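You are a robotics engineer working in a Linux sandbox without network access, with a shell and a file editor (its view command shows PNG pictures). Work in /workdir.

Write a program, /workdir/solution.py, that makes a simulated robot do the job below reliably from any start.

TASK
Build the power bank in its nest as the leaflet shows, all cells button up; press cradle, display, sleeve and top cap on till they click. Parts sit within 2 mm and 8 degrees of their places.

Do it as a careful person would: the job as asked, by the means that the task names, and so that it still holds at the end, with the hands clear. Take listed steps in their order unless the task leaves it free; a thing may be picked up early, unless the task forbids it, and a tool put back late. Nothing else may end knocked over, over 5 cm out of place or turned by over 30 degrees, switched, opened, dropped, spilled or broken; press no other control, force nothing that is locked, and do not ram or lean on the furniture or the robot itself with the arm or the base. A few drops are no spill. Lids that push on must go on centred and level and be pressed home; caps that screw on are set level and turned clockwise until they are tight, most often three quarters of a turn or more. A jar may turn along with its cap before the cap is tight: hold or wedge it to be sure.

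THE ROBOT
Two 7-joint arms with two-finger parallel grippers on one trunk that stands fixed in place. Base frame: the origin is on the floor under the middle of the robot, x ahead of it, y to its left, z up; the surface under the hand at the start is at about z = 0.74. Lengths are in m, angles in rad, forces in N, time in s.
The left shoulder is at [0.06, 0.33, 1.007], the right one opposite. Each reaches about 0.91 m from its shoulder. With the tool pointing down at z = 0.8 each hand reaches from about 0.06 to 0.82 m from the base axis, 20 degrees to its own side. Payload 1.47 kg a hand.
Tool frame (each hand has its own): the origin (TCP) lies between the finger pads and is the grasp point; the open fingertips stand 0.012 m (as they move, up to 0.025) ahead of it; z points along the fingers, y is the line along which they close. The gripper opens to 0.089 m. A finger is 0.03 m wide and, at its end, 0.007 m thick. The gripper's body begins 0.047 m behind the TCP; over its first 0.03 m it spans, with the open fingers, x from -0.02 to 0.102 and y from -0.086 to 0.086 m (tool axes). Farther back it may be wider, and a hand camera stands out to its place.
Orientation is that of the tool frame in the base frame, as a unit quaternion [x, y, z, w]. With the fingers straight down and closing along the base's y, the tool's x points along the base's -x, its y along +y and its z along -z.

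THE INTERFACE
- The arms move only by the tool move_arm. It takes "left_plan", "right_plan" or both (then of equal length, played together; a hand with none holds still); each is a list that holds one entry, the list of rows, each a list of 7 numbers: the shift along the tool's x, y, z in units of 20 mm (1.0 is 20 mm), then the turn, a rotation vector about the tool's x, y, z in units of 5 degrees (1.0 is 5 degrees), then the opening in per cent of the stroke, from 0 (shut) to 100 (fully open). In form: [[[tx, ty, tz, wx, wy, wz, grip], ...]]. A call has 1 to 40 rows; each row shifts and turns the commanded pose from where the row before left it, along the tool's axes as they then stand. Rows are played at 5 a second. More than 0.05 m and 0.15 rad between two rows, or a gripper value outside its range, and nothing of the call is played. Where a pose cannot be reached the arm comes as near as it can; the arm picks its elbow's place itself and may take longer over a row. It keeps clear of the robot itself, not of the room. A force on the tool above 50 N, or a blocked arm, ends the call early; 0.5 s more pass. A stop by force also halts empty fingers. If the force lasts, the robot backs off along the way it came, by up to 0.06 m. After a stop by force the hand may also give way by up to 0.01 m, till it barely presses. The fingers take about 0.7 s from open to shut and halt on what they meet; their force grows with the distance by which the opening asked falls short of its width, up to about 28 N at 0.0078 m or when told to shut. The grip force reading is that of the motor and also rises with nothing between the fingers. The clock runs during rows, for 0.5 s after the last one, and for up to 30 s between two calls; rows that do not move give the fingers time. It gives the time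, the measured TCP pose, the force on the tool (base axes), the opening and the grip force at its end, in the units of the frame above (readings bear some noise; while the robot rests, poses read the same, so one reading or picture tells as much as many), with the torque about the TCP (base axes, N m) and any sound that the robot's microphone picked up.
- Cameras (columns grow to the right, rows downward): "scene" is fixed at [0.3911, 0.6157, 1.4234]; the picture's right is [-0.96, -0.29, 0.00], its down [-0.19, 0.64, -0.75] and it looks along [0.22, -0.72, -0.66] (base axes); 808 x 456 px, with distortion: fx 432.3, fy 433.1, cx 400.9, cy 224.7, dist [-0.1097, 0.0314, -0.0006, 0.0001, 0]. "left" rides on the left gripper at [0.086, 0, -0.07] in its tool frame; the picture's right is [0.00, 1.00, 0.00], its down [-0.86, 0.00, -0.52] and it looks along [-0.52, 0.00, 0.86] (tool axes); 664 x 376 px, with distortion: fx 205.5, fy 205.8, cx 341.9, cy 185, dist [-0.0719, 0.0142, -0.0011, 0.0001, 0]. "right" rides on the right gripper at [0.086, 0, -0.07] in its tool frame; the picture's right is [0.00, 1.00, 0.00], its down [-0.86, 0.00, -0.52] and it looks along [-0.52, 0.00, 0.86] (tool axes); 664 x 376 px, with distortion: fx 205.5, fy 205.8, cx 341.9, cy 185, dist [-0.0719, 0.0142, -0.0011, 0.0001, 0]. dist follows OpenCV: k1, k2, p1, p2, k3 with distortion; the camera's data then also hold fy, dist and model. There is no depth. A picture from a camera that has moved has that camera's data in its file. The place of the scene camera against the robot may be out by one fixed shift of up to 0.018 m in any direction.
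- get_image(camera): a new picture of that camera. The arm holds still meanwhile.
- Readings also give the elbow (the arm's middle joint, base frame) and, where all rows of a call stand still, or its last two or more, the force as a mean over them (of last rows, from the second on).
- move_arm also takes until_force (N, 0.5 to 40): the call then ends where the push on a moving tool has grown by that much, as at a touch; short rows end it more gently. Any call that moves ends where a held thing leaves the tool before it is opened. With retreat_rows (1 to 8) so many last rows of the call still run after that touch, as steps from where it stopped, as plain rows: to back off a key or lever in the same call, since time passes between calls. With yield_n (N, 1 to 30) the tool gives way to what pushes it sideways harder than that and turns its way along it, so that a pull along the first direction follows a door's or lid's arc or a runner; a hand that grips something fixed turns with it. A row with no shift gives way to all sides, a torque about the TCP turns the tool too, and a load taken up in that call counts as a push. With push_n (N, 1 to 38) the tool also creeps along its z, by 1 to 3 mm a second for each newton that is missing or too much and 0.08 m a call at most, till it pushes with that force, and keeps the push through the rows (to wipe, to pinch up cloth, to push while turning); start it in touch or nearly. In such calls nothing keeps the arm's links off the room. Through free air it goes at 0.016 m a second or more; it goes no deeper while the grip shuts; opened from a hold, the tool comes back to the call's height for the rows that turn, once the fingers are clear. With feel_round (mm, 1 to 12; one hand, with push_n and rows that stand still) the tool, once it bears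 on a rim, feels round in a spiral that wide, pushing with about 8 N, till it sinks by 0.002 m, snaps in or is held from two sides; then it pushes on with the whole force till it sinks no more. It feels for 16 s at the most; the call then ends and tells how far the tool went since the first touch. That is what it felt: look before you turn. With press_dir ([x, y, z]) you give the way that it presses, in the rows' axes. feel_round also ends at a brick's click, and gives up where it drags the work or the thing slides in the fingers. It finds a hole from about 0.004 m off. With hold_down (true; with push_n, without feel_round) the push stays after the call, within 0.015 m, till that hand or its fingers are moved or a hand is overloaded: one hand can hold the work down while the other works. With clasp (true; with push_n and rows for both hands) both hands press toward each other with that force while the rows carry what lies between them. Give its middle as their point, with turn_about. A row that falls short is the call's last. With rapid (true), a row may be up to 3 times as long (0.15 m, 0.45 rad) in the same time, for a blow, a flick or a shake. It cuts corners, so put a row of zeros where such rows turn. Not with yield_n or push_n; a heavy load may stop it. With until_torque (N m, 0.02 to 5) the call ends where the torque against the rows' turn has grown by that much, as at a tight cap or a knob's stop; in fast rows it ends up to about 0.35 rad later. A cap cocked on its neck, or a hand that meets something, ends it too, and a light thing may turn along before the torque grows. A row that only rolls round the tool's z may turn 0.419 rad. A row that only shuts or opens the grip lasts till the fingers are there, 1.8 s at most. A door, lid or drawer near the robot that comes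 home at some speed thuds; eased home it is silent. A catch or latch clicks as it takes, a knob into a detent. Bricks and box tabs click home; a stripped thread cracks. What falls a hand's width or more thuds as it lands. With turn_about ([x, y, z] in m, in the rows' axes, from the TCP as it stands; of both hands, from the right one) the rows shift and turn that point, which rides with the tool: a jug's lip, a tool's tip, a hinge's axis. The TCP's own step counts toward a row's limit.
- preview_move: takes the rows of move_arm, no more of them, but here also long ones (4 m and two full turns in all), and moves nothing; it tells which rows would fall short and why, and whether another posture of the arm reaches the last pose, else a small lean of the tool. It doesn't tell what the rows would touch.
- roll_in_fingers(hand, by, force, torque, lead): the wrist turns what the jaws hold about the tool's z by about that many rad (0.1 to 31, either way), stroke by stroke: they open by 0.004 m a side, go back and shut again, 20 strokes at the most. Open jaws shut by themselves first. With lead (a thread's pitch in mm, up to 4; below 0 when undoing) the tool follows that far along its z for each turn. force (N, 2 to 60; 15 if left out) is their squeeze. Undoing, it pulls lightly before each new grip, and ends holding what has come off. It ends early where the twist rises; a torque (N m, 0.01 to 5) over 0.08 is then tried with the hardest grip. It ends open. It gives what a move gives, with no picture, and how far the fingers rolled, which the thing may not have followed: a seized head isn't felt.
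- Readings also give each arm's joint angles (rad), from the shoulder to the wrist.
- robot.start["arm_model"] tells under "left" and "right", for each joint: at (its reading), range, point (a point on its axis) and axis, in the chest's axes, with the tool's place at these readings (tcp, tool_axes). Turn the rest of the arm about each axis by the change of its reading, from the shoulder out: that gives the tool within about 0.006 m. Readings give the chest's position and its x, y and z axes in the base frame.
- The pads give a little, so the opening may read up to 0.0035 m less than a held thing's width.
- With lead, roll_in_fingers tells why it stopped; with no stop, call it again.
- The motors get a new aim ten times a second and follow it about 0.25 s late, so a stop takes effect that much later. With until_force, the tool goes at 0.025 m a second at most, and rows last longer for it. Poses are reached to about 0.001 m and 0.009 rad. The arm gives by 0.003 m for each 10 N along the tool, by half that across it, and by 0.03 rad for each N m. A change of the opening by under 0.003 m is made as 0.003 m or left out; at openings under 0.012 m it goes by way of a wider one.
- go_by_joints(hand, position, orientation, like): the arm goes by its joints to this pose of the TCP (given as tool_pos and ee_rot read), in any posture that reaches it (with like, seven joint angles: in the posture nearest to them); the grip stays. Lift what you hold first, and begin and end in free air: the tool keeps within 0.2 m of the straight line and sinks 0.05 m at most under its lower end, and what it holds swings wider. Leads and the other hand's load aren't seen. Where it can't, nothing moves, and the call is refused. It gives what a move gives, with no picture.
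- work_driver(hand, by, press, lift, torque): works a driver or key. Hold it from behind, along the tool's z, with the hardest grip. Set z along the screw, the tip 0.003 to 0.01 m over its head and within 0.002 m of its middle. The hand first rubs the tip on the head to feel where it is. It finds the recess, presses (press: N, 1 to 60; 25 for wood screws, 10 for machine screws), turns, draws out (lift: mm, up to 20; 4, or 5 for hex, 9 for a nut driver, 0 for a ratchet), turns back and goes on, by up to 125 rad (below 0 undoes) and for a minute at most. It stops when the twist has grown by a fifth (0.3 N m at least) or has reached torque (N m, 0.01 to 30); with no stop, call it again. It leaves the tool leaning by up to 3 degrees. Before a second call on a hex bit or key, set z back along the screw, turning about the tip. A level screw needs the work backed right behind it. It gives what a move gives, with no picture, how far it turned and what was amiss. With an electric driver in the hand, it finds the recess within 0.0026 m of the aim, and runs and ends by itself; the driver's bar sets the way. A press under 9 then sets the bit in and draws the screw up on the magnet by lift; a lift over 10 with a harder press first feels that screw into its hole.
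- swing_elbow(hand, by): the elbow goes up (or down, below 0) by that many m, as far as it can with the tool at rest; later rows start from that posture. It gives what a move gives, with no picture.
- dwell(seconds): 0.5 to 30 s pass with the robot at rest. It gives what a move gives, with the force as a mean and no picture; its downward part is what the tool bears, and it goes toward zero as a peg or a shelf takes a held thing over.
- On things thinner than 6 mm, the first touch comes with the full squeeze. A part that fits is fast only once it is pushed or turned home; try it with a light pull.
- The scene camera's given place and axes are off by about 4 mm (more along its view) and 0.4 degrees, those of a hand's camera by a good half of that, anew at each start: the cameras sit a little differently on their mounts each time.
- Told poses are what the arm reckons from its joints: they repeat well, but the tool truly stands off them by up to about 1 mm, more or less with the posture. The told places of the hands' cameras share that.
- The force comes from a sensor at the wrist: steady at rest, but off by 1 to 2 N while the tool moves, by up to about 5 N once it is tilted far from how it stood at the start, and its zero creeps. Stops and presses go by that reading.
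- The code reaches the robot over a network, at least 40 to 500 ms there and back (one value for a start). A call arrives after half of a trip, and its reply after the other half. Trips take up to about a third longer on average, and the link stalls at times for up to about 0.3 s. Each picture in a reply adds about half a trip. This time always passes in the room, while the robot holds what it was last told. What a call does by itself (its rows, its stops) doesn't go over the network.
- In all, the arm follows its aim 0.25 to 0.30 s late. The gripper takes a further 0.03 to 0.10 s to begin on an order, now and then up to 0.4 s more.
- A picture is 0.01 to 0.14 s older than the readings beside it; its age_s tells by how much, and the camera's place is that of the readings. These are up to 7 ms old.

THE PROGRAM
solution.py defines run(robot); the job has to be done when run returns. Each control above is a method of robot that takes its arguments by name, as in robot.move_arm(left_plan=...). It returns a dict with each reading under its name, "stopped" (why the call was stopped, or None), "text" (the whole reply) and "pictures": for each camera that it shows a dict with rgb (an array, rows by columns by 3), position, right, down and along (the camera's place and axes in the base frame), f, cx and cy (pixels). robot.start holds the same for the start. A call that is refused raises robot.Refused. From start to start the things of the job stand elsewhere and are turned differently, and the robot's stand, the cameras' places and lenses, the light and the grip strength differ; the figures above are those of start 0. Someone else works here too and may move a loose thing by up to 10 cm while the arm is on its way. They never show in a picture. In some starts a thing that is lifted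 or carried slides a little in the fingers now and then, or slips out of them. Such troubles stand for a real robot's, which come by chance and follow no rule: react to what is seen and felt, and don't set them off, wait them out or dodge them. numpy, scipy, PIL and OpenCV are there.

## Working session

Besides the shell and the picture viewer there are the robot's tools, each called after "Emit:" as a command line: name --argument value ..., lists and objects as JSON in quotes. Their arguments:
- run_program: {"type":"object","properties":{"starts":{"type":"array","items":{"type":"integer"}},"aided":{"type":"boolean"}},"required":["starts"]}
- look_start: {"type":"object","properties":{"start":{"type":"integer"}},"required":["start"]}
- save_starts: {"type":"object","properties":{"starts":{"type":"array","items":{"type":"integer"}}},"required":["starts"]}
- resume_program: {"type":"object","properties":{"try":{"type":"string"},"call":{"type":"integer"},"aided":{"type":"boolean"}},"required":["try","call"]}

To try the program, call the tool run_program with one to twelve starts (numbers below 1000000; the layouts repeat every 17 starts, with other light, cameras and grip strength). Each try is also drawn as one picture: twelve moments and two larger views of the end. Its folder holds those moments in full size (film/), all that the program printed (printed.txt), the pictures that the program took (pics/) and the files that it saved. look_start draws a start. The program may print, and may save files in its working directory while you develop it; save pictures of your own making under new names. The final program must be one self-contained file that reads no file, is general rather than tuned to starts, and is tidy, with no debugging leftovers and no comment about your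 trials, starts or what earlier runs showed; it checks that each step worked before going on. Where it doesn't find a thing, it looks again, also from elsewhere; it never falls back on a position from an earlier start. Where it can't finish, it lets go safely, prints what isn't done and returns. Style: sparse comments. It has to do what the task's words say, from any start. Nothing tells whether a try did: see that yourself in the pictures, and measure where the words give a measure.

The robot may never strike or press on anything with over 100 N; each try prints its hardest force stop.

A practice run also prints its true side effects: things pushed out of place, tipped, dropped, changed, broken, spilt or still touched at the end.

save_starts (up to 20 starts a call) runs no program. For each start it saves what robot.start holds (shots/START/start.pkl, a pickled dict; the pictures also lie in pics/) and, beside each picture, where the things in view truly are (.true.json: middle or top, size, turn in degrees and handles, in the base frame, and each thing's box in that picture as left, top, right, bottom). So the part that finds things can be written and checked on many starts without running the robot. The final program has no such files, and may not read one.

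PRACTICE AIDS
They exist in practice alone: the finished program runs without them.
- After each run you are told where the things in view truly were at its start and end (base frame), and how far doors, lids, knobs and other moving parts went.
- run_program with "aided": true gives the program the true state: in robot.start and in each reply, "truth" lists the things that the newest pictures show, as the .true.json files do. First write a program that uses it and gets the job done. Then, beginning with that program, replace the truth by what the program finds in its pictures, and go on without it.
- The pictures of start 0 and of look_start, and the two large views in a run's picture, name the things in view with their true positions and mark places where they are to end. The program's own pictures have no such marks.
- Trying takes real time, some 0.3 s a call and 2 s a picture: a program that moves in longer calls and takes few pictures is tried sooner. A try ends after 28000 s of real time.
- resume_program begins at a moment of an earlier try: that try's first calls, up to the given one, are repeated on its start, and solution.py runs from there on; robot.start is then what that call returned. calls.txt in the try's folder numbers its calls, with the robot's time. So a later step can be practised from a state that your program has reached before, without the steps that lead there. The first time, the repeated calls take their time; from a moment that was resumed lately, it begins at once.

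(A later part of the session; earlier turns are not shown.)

View /tmp/audit0.png

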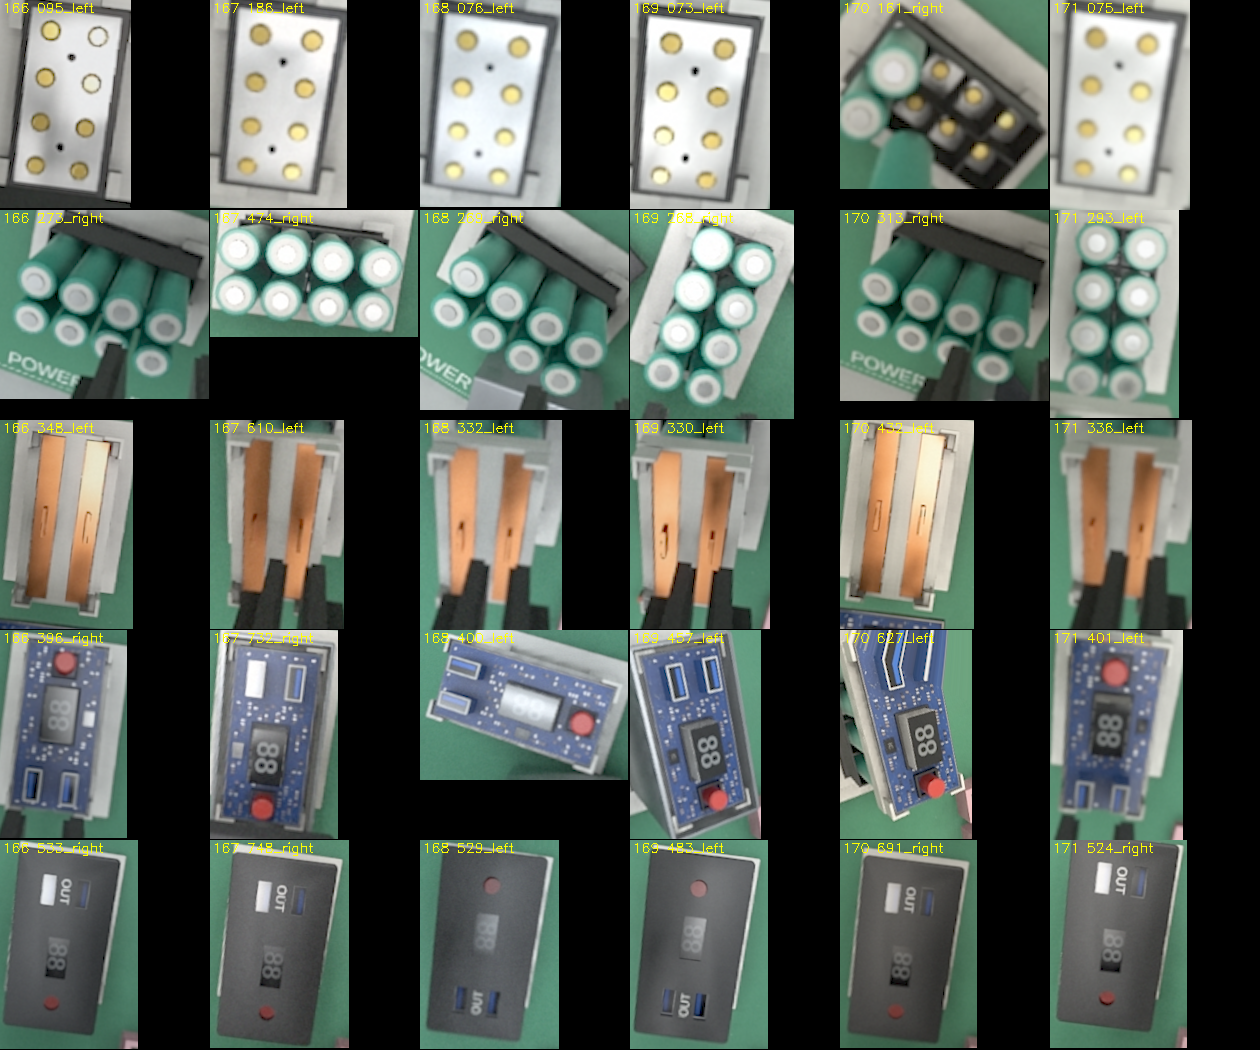

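View /tmp/audit1.png

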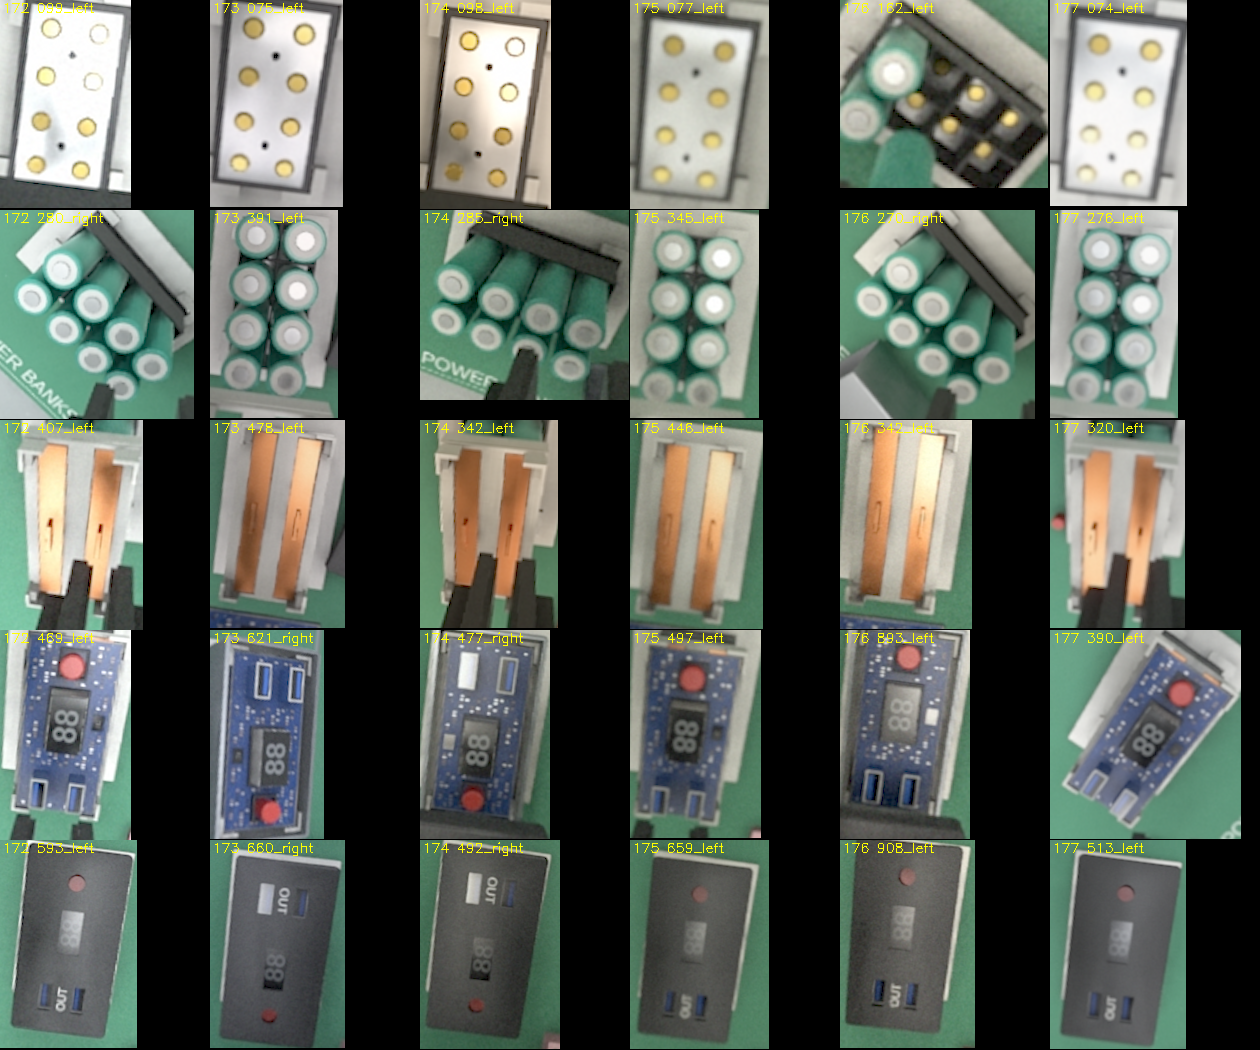

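```bash
cd /workdir; cat runs/064_start172/printed.txt; ls runs/064_start172/film; ls runs/064_start172/pics | grep png | sed -n '1,400p' | tr '\n' ' ' | cut -c1-3500; echo; cat src/h_build.py | sed -n 1,380p
```

```text
the contact bar cannot be taken hold of; looking again
the power bank is built
00_0s.png
01_35s.png
02_85s.png
03_123s.png
04_173s.png
05_219s.png
06_312s.png
07_395s.png
08_551s.png
09_772s.png
10_858s.png
11_967s.png
000_left.png 000_right.png 000_scene.png 009_left.png 012_left.png 016_left.png 019_left.png 026_right.png 029_right.png 033_right.png 036_right.png 043_left.png 047_left.png 051_left.png 055_left.png 062_right.png 066_right.png 072_left.png 075_left.png 082_left.png 084_left.png 088_left.png 091_left.png 093_left.png 099_left.png 101_left.png 117_left.png 119_left.png 127_left.png 129_left.png 133_left.png 135_left.png 137_left.png 148_left.png 150_left.png 154_left.png 160_right.png 162_right.png 170_right.png 173_right.png 176_right.png 179_right.png 182_right.png 189_right.png 191_right.png 197_right.png 200_right.png 202_right.png 213_right.png 215_right.png 218_right.png 224_left.png 226_left.png 228_left.png 236_left.png 238_left.png 241_left.png 247_right.png 249_right.png 256_right.png 258_right.png 262_right.png 265_right.png 267_right.png 274_right.png 276_right.png 280_right.png 285_left.png 287_left.png 295_left.png 297_left.png 300_left.png 303_left.png 305_left.png 313_left.png 315_left.png 320_left.png 323_left.png 325_left.png 333_left.png 339_left.png 341_left.png 345_left.png 348_left.png 351_left.png 354_left.png 360_right.png 363_right.png 366_right.png 369_right.png 375_left.png 378_left.png 381_left.png 383_left.png 390_left.png 392_left.png 400_left.png 402_left.png 407_left.png 410_left.png 412_left.png 419_left.png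 421_left.png 424_left.png 427_left.png 429_left.png 431_left.png 442_left.png 444_left.png 452_left.png 454_left.png 462_left.png 464_left.png 467_left.png 469_left.png 474_right.png 476_right.png 478_right.png 488_right.png 492_left.png 494_left.png 498_left.png 505_left.png 508_left.png 535_left.png 539_right.png 541_right.png 545_right.png 552_right.png 554_right.png 568_left.png 570_left.png 578_left.png 582_left.png 593_left.png 



# ---------------------------------------------------------------- the job

# In mm: the place in the frame of the support, the heights above it at which the part meets a rim, the height under
# which it is surely in, and the height from which it may be let slide home.
Step = collections.namedtuple('Step', 'kind support place rims seated drop')
STEPS = [Step(PLATE, BASE, (0, 0, 9.8), (3.5,), 3.05, 2.8),
         Step(CRADLE, BASE, (0, 0, 9.8), (4,), 2.4, 0),
         *[Step(CELL, BASE, (x, y, 12.6), (65, 25), 19, 15) for x, y in SITES],
         Step(SPACER, BASE, (0, 0, 68.8), (9,), 2, 0),
         *[Step(BAR, SPACER, (0, y, 8.8), (11, 2), 1, 0) for y in (PITCH / 2, -PITCH / 2)],
         Step(BOARD, SPACER, (0, 0, 16.7), (3,), 1.4, 0),
         Step(DISPLAY, BOARD, (6, 0, 1.7), (2.5,), 2.2, 0),
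         Step(BUTTON, BOARD, (28.9, 0, 1.7), (2.5,), 1.1, 0),
         Step(SLEEVE, SPACER, (0, 0, -59), (79, 28), 4, 0),
         Step(CAP, SPACER, (0, 0, 19), (4,), 3, 0)]
CLICKING = (CRADLE, DISPLAY, SLEEVE, CAP)
# Places (x, y to the hand's own side) and pitches from which each hand looks over the table, in two rounds.
OUTLOOKS = (((0.42, 0.3, -10), (0.66, 0.3, -15), (0.66, 0.1, -15), (0.42, 0.1, -10)),
            ((0.34, 0.22, 0), (0.52, 0.38, -10), (0.68, 0.2, -25), (0.54, 0.18, -10), (0.54, 0.02, -10)))


class Builder:
    def __init__(self, robot):
        self.arms = [Arm(robot, 'left'), Arm(robot, 'right')]
        self.bench, self.nest, self.handled, self.stack, self.parked = None, None, None, [], set()

    @property
    def clicked(self):
        return any(arm.clicks for arm in self.arms)

    def loose(self, kind):
        return [thing for thing in self.bench.all(kind) if thing not in self.stack]

    def seat(self, step):
        support, = (thing for thing in self.stack if thing.kind is step.support)
        return support.T @ pose(np.multiply(step.place, MM))

    # ---- moving about

    def clear_of_all(self, arm, tool):
        points = gripper_corners(tool, 0.0)
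        if arm.load:
            points = np.r_[points, apply(tool @ arm.held, arm.load.kind.shape.corners)]
        ceiling = self.bench.ceiling(arm.load) if self.stack else 0.83
        return raised(tool, max(0, ceiling - points[:, 2].min()))

    def travel(self, arm, tool, jaws=None):
        """Goes over everything to this pose, or to as far above it as is safe."""
        self.park(self.arms[arm is self.arms[0]])
        self.parked.discard(arm)
        self.fly(arm, tool, jaws)

    def park(self, arm):
        if arm not in self.parked:
            self.fly(arm, downward((0.27, 0.42 * arm.side, 1.02), 100 * arm.side), None)
            self.parked.add(arm)

    def withdraw(self):
        for arm in self.arms:
            self.park(arm)
        for arm in self.arms:
            self.fly(arm, downward((0.28, 0.22 * arm.side, 1.02), 180), None)

    def fly(self, arm, tool, jaws):
        start, end = self.clear_of_all(arm, arm.aim), self.clear_of_all(arm, tool)
        near = norm(rotvec(inv(start) @ end)) < 0.3 and norm(end[:3, 3] - start[:3, 3]) < 0.12
        if near and arm.sure and abs(arm.joints[2]) < 0.15:
            return arm.go(start, start, end, jaws=jaws)
        joints, first, sag = arm.chain.solve(end, 0.015), arm.chain.solve(start, 0.015), 0
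        if joints is None:
            raise Trouble('a pose is out of reach')
        if first is not None:
            way = [arm.chain.forward(first + share * (joints - first))[0] for share in np.linspace(0, 1, 9)]
            sag = max(0, max(self.clear_of_all(arm, T)[2, 3] - T[2, 3] for T in way) - 0.005)
        if start[2, 3] + sag > arm.aim[2, 3] + 0.003:
            arm.go(raised(start, sag))
        arm.by_joints(raised(end, sag), joints)
        arm.go(end, jaws=jaws)

    def hover(self, arm, tool, point, distance, jaws=None):
        """Goes to a pose turned like the tool from which the camera looks steeply down on the point."""
        for slant, height in ((0.35, 1), (0.7, 1), (1.0, 1), (1.0, 0.8), (0.0, 1), (0.0, 0.8)):
            ray = unit(slant * (tool @ CAMERA)[:3, 2] + (1 - slant) * tool[:3, 2])
            view = pose(point - height * distance * ray - (tool @ CAMERA)[:3, 3]) @ tool
            view[:3, 3] += ray / min(ray[2], -0.6) * (self.clear_of_all(arm, view)[2, 3] - view[2, 3])
            view = self.clear_of_all(arm, view)
            leaflet = apply(self.bench.leaflet.T, dots(LEAFLET))
            roomy = clearance(view, STROKE, leaflet) > 0.015 and self.bench.has_room_for(view)
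            if roomy and arm.chain.solve(view) is not None:
                return self.travel(arm, view, jaws)
        self.travel(arm, tool, jaws)

    # ---- looking

    def survey(self, outlooks):
        pictures = {}
        for arm in sorted(self.arms, key=lambda arm: arm in self.parked):
            for x, y, pitch in outlooks:
                self.travel(arm, downward((x, y * arm.side, 0.92), 180, pitch), None if arm.jaws == STROKE else STROKE)
                pictures[arm.look()] = arm
        return pictures

    def calibrate(self, arm, pictures, nest_views=()):
        """Finds how the camera sits on its mount, from the open fingers and from opposite views of the nest."""
        fingers = []
        for picture in pictures:
            whole, picture.hand = picture.hand, apply(picture.tool, Shape(linkage_faces(picture.opening)).quads)
            match = fit(Shape(finger_faces(picture.opening)), picture.tool, [picture], (4, 4, 4, 0.3, 0.3, 0.3))
            fingers.append(offsets(CAMERA @ inv(picture.frame) @ match.T))
            picture.hand = whole
        fingers = twist(np.median(fingers, 0) * UNITS)
        seen = [CAMERA @ inv(picture.frame) @ self.observe(self.nest, [picture], (3, 3, 3, 1, 1, 1)).T
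                for picture in nest_views]

        def misfit(x):
            error = twist(x * UNITS)
            nests = [picture.tool @ error @ T for picture, T in zip(nest_views, seen)]
            return np.concatenate([x / (3, 3, 3, 0.2, 0.2, 0.2),
                                   offsets(error @ fingers) / (0.12, 0.04, 0.15, 0.12, 0.3, 0.1),
                                   *(offsets(inv(a) @ b) / (0.15, 0.15, 1, 0.4, 0.4, 1)
                                     for a, b in zip(nests, nests[1:]))])

        arm.mount = twist(least_squares(misfit, np.zeros(6)).x * UNITS) @ CAMERA
        log('calibrate', arm.hand, offsets(arm.mount @ inv(CAMERA)), quiet=True)
        for picture in (*pictures, *nest_views):
            picture.frame = picture.tool @ arm.mount

    def get_ready(self):
        """Calibrates the cameras and finds the nest and all the parts."""
        for arm in self.arms:
            arm.raise_elbow()
        pictures = self.survey(OUTLOOKS[0])
        own = {arm: [picture for picture in pictures if pictures[picture] is arm] for arm in self.arms}
        for arm in self.arms:
            self.calibrate(arm, own[arm])
        pictures = list(pictures)
        self.bench = Bench(pictures)
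        for kind in KINDS:
            self.bench.search(kind, pictures)
        self.find_missing(pictures[:], {})
        if NEST in self.bench.missing():
            raise Trouble('the nest is not to be seen')
        self.nest, = self.bench.all(NEST)
        self.nest.T = self.nest.T @ spin('z', 180 * (self.nest.T[1, 0] > 0))
        for i, arm in enumerate(sorted(self.arms, key=lambda arm: arm in self.parked)):
            views = []
            for yaw in (90, 270):
                self.travel(arm, arm.chain.within_reach(downward(self.nest.T[:3, 3] + 0.11 * UP, yaw) @ shift(-0.05)))
                views.append(arm.look())
            self.calibrate(arm, own[arm], views)
            seen = levelled(self.observe(self.nest, views, (3, 3, 3, 0, 0, 1)).T)
            log('nest', arm.hand, seen[:3, 3] / MM, round(yaw_of(seen), 2))
            self.nest.T = self.nest.T if i else seen
            arm.rebase(self.nest.T[:3, 3] - seen[:3, 3])
        self.bench.table = self.nest.T[2, 3] - MAT
        for thing in self.bench.things:
            thing.T = self.bench.settled(thing.kind, thing.T)
        self.bench.stands = [Thing(STANDS[kind], thing.T) for kind in STANDS for thing in self.bench.all(kind)]
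        self.stack = [Thing(BASE, self.nest.T)]
        self.bench.things += self.stack
        self.bench.at_first = [Thing(thing.kind, thing.T) for thing in self.bench.things]

    def hunt(self, kind, pictures, hunches):
        """Looks from two sides at the likeliest place for a missing thing; tells whether it is there."""
        guess, bench = self.bench.likeliest(kind, pictures, hunches), self.bench
        if not guess:
            return False
        arm = self.arms[int(guess.middle[1] < 0)]
        point = np.clip(guess.top + 0.06 * UP, (0.3, -0.4, 0), (bench.leaflet.T[0, 3] - 0.04, 0.4, 1))
        for yaw in (90, 270):
            self.travel(arm, arm.chain.within_reach(self.clear_of_all(arm, downward(point, yaw))), STROKE)
            pictures.append(arm.look())
        match = bench.examine(kind, [guess.T], bench.views(pictures), tumbled=True)
        level = bench.grounded(kind, match.T)
        askew = offsets(inv(level) @ match.T) / np.repeat([1, 8 if kind.small else 1], 3)
        thing = Thing(kind, level if norm(askew) < 1.8 + 0.4 * kind.small else match.T)
        thing.take_after(hunches)
        found = match.score > kind.good - 0.08 and not bench.is_taken(thing)
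        log('HUNT', kind.name, found, round(float(match.score), 2), guess.middle / MM, round(tilt_of(guess.T)), thing.middle / MM, round(tilt_of(thing.T), 1))
        (bench.things if found else bench.decoys).append(thing if found else guess)
        return found

    def find_missing(self, pictures, hunches):
        for tries in range(3):
            if tries == 1 and self.bench.missing():
                pictures += self.survey(OUTLOOKS[1])
            for kind in self.bench.missing():
                while kind in self.bench.missing() and self.hunt(kind, pictures, hunches.get(kind, [])):
                    pass

    def review(self, step):
        """Empties the hands and finds the loose things anew."""
        self.put_aside()
        pictures, bench, hunches = list(self.survey(OUTLOOKS[0])), self.bench, collections.defaultdict(list)
        bench.follow(self.nest, pictures)
        loose = [thing for thing in bench.things if thing not in (self.nest, *self.stack)]
        bench.things = [self.nest, *self.stack]
        views = bench.views(pictures)
        for thing in loose:
            if not thing.lost and thing is not self.handled:
                bench.confirm(thing, views)
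        for thing in [thing for thing in loose if thing not in bench.things]:
            hunches[thing.kind] += [thing.T, bench.grounded(thing.kind, thing.T)]
        if step.kind in bench.missing():
            seated = Thing(step.kind, self.seat(step))
            seated.take_after(hunches[step.kind])
            bench.confirm(seated, views)
            hunches[step.kind].append(raised(seated.T, step.rims[-1] * MM))
        self.find_missing(pictures, hunches)

    def observe(self, thing, pictures, leeway, starts=(), pivot=None):
        near = [other for other in self.bench.things if other is not thing and norm(other.middle - thing.middle) < 0.16]
        starts = starts or [thing.T]
        matches = [fit(thing.kind.shape, T, pictures, leeway, cover=quads_of(near), pivot=pivot) for T in starts]
        for match, T in zip(matches, starts):
            match.T = match.T @ spin('z', 0 if thing.kind.period else -yaw_of(inv(T) @ match.T))
            match.score -= 0.02 * (T is not starts[0]) + 0.1 * any(2 * match.contrast < m.contrast for m in matches)
        return best_of(matches)

    def recognise(self, thing, pictures, flat):
        """Fits a loose thing, which may lie otherwise than was thought."""
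        kind = thing.kind
        starts = [kind.turned(thing.T, turn) for turn in LOOK_ALIKES.get(kind, ())]
        starts = [thing.T] + [self.bench.grounded(kind, T) if flat else T for T in starts]
        if kind.small:
            nudges = np.diag([2.5, 2.5, 3, 15, 15, 0] * UNITS)[:2 if flat else 5]
            starts += [pose(thing.middle) @ twist(nudge) @ pose(-thing.middle) @ thing.T
                       for nudge in (*nudges, *-nudges)]
        leeway = (4, 4, 0.2, 0, 0, 30 if kind is BUTTON else 5) if flat else (4, 4, 2.5, 6, 6, 6)
        match = self.observe(thing, pictures, leeway, starts)
        if match.score < 0.8 * kind.good:
            starts = [shift(x, y) @ T for x, y in circle(0, 0, 0.007, 5) for T in starts]
            match = best_of([match, self.observe(thing, pictures, (4, 4, 1, 4, 4, 10), starts)])
        turn = rotvec(inv(thing.T) @ match.T)
        if kind.small and not flat and 0.15 < norm(turn) < 0.3:  # so small a thing's lean is not seen well
            match.T = kind.turned(match.T, twist(np.r_[0, 0, 0, -turn / 2]))
        return match

    def sight(self, thing, grasp):
        """Looks closely at a loose thing; gives the pictures if it lies as the grasp was planned for."""
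        arm, kind, before = grasp.arm, thing.kind, thing.T
        self.hover(arm, thing.T @ grasp.hold, thing.top, 0.12, grasp.opening)
        pictures, flat = [arm.look()], self.bench.lies_flat(kind, thing.T)
        if not flat or tilt_of(arm.aim) < 150:
            self.travel(arm, thing.T @ grasp.hold)
            pictures.append(arm.look())
        match = self.recognise(thing, pictures, flat)
        log('sight', kind.name, round(float(match.score), 2), offsets(inv(before) @ match.T), apply(match.T, kind.shape.middle) / MM, tilt_of(match.T).round(1), len(pictures))
        doubted = sum(norm(decoy.middle - thing.middle) < 0.008 for decoy in self.bench.decoys)
        if match.score < (0.7 - 0.15 * doubted) * kind.good or match.faint:
            self.bench.decoys.append(thing)
            raise Trouble(f'the {kind.name} is not where it was seen')
        thing.T, thing.score = self.bench.settled(kind, match.T) if flat else levelled(match.T), match.score
        return pictures if still_suits(grasp, before, thing.T) else None

    def check_ends(self, thing, match):
        if match.reversed:
            thing.turn_over()
            for arm in self.arms:
                if arm.load is thing:
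                    arm.take(thing, inv(arm.T) @ thing.T)
            raise Trouble(f'the {thing.kind.name} is the other way round')

    def check_load(self, arm, picture):
        """Corrects the pose of what the hand holds, which may have slid down or swung in the fingers."""
        thing, tool = arm.load, picture.tool
        plumb = spin('y', np.degrees(np.arctan2(-tool[2, 0], -tool[2, 2])))
        thing.T, pads = tool @ arm.held, tool @ shift(z=tip_ahead(arm.opening) - 4 * MM) @ plumb
        matches = []
        for sink, swing in itertools.product((0, 0.5, 4.5, 9), (0.6, 8)):
            start = pads @ shift(z=sink * MM) @ inv(pads) @ thing.T
            match = self.observe(thing, [picture], (0.5, 0.25, 5 if sink else 0.15, 1, swing, 0.3), [start], pads)
            risen = (inv(pads) @ match.T @ inv(tool @ arm.taken) @ pads)[2, 3] < -0.5 * MM
            out = apply(inv(tool) @ match.T, thing.kind.shape.corners)[:, 2].min() > tip_ahead(arm.opening) - MM
            match.score -= 0.025 * (swing > 1) + (1 if risen or out else 0.022 + 0.007 * sink) * (sink > 0)
            matches.append(match)
        log('in hand', thing.kind.name, np.array([m.score for m in matches]), (['', 'SWUNG'] + 3 * ['SLID', 'SLIDSWUNG'])[matches.index(best_of(matches))], offsets(inv(pads) @ best_of(matches).T @ inv(thing.T) @ pads))
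        thing.T = best_of(matches).T
        arm.held = inv(tool) @ thing.T

    def track(self, step, pictures):
        """Corrects where the stack stands, by the step's support and all that is on it."""
        upper = self.stack[[thing.kind for thing in self.stack].index(step.support):]
        T = upper[0].T
        others = [thing for thing in self.bench.things if thing not in upper and norm(thing.middle - T[:3, 3]) < 0.25]
        match = fit(merged(upper, T), T, pictures, (2, 2, 0.2, 0, 0, 1), cover=quads_of(others), rounds=6)
        log('track', step.support.name, round(float(match.score), 2), offsets(inv(T) @ match.T)[[0, 1, 2, 5]], offsets(inv(self.nest.T) @ match.T)[[0, 1, 5]])
        if match.score < 0.15 or norm((match.T - self.nest.T)[:2, 3]) > 4 * MM:
            raise Trouble(f'the {step.support.name} is not to be seen in the nest')
        correction = shift(*match.T[:2, 3], T[2, 3]) @ spin('z', yaw_of(match.T)) @ inv(T)
        for thing in self.stack:
            thing.T = correction @ thing.T

    def inspect(self, arm, step, thing):
        """Looks at a part that was let go, if need be from above too; tells whether it is in its place. The button
        always gets both looks, since from one side it may seem to stand when it has toppled."""
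        kind = thing.kind
        pictures, top, left = [arm.look()] if kind is BUTTON else [], shift(z=kind.size[2]), thing.T
        for heights in ((0,), (0, 4, 10, 16, 22))[len(pictures):]:
            thing.T = self.seat(step)
            if pictures:
                self.hover(arm, arm.aim, thing.top, 0.1 if kind.small else 0.13)
            pictures.append(arm.look())
            if kind is not CAP:
                self.track(step, pictures)
            seat = self.seat(step)
            starts = [raised(seat, h * MM) for h in heights] + [left] * (len(pictures) > 1)
            match = self.observe(thing, pictures, (1, 1, 1.5, 3, 3, 3), starts)
            if kind is BUTTON:
                starts = [kind.turned(seat, spin('z', yaw) @ spin('y', 70)) for yaw in range(0, 360, 45)]
                toppled = self.observe(thing, pictures, (1.5, 1.5, 2, 15, 15, 20), starts)
                log('toppled', round(float(match.score), 2), round(float(toppled.score), 2), round(tilt_of(toppled.T)))
                match = toppled if toppled.score > match.score and 30 < tilt_of(toppled.T) < 150 else match
            thing.T, error = match.T, offsets(inv(seat @ top) @ match.T @ top)
            thing.score = self.bench.novelty(thing, pictures) * (not match.reversed)
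            log('inspect', kind.name, round(float(match.score), 2), error, round(thing.score, 2))
            low = -1.8 < error[2] < (2.3 if kind is BOARD else min(step.seated, 1.8))
            if low and max(norm(error[:2]), norm(error[3:]) / 3) < 1.8 and thing.score > kind.good / 4:
                return True
        self.check_ends(thing, match)
        if thing.score < kind.good / 4:
            raise Trouble(f'the {kind.name} is not to be seen in its place')
        return False

    # ---- handling

    def grip(self, thing, grasp):
        """Shuts the jaws if they have got round the thing; tells whether they hold it."""
        arm, tool = grasp.arm, thing.T @ grasp.hold
        if norm(offsets(inv(tool) @ arm.T)[[0, 2]]) > 2:
            log('NOT REACHED', offsets(inv(tool) @ arm.T)[:3], arm.force)
            return False
        arm.move(jaws=grasp.width - 0.009)
        log('gripped', round(arm.opening / MM, 1), offsets(inv(tool) @ arm.T)[:3], arm.force)
        if abs(arm.opening - grasp.width) > 1.3 * MM + 0.01 * grasp.width:
            return False
        miss = offsets(inv(tool) @ arm.T) * (1, 0, 1, 0, 1, 0)
        arm.take(thing, inv(grasp.hold @ twist(miss * UNITS)))
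        return True

    def pick(self, thing, grasp, pictures):
        """Takes hold of a thing and lifts it a little; tells whether it came free."""
        arm, kind = grasp.arm, thing.kind
        away = backed_off(thing.T @ grasp.hold, grasp.opening, kind, thing.T)
        above = self.clear_of_all(arm, away)
        arm.go(above, above, away)
        last = arm.look()
        match = self.observe(thing, [last], (2, 2, 0.2, 0.5, 0.5, 3))
        log('last look', round(float(match.score), 2), offsets(inv(thing.T) @ match.T))
        unsure = match.reversed or kind.small and not self.bench.lies_flat(kind, thing.T)
        if unsure or norm(apply(match.T, kind.shape.middle) - thing.middle) > 1.2 * MM:
            both = self.recognise(thing, [*pictures, last], flat=False)
            log('BOTH', round(float(both.score), 2), offsets(inv(thing.T) @ both.T))
            again = self.observe(thing, [last], (0.5,) * 6, [both.T])
            log('AGAIN', round(float(again.score), 2), offsets(inv(both.T) @ again.T))
            enough = 0.4 * (thing.score + max(match.score, 0.7 * thing.score))
            if both.score > enough and again.score > 0.45 * thing.score and not again.faint:
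                before, thing.T, match = thing.T, levelled(both.T), both
                if not still_suits(grasp, before, thing.T):
                    return False
                arm.go(away := backed_off(thing.T @ grasp.hold, grasp.opening, kind, thing.T))
        shifted = norm(apply(match.T, kind.shape.middle) - thing.middle) > 3 * MM
        if shifted or match.faint or match.score < 0.45 * thing.score:
            raise Trouble(f'the {kind.name} has moved')
        tool = thing.T @ grasp.hold
        if arm.move(tool, stride=0.004, until_force=5):
            arm.trim(tool[2, 3])
        if not self.grip(thing, grasp):
            arm.go(away, jaws=grasp.opening)
            raise Trouble(f'the {kind.name} was missed')
        if arm.force[2] > 2.5 or arm.move(raised(arm.aim, 0.008), stride=0.004, until_force=5):
            return True
        if thing.stuck and arm.ease_out():
            return True
        log('STUCK', arm.force)
        thing.stuck += 1
        arm.move(tool)
        self.release(arm, grasp.opening - grasp.width)
```

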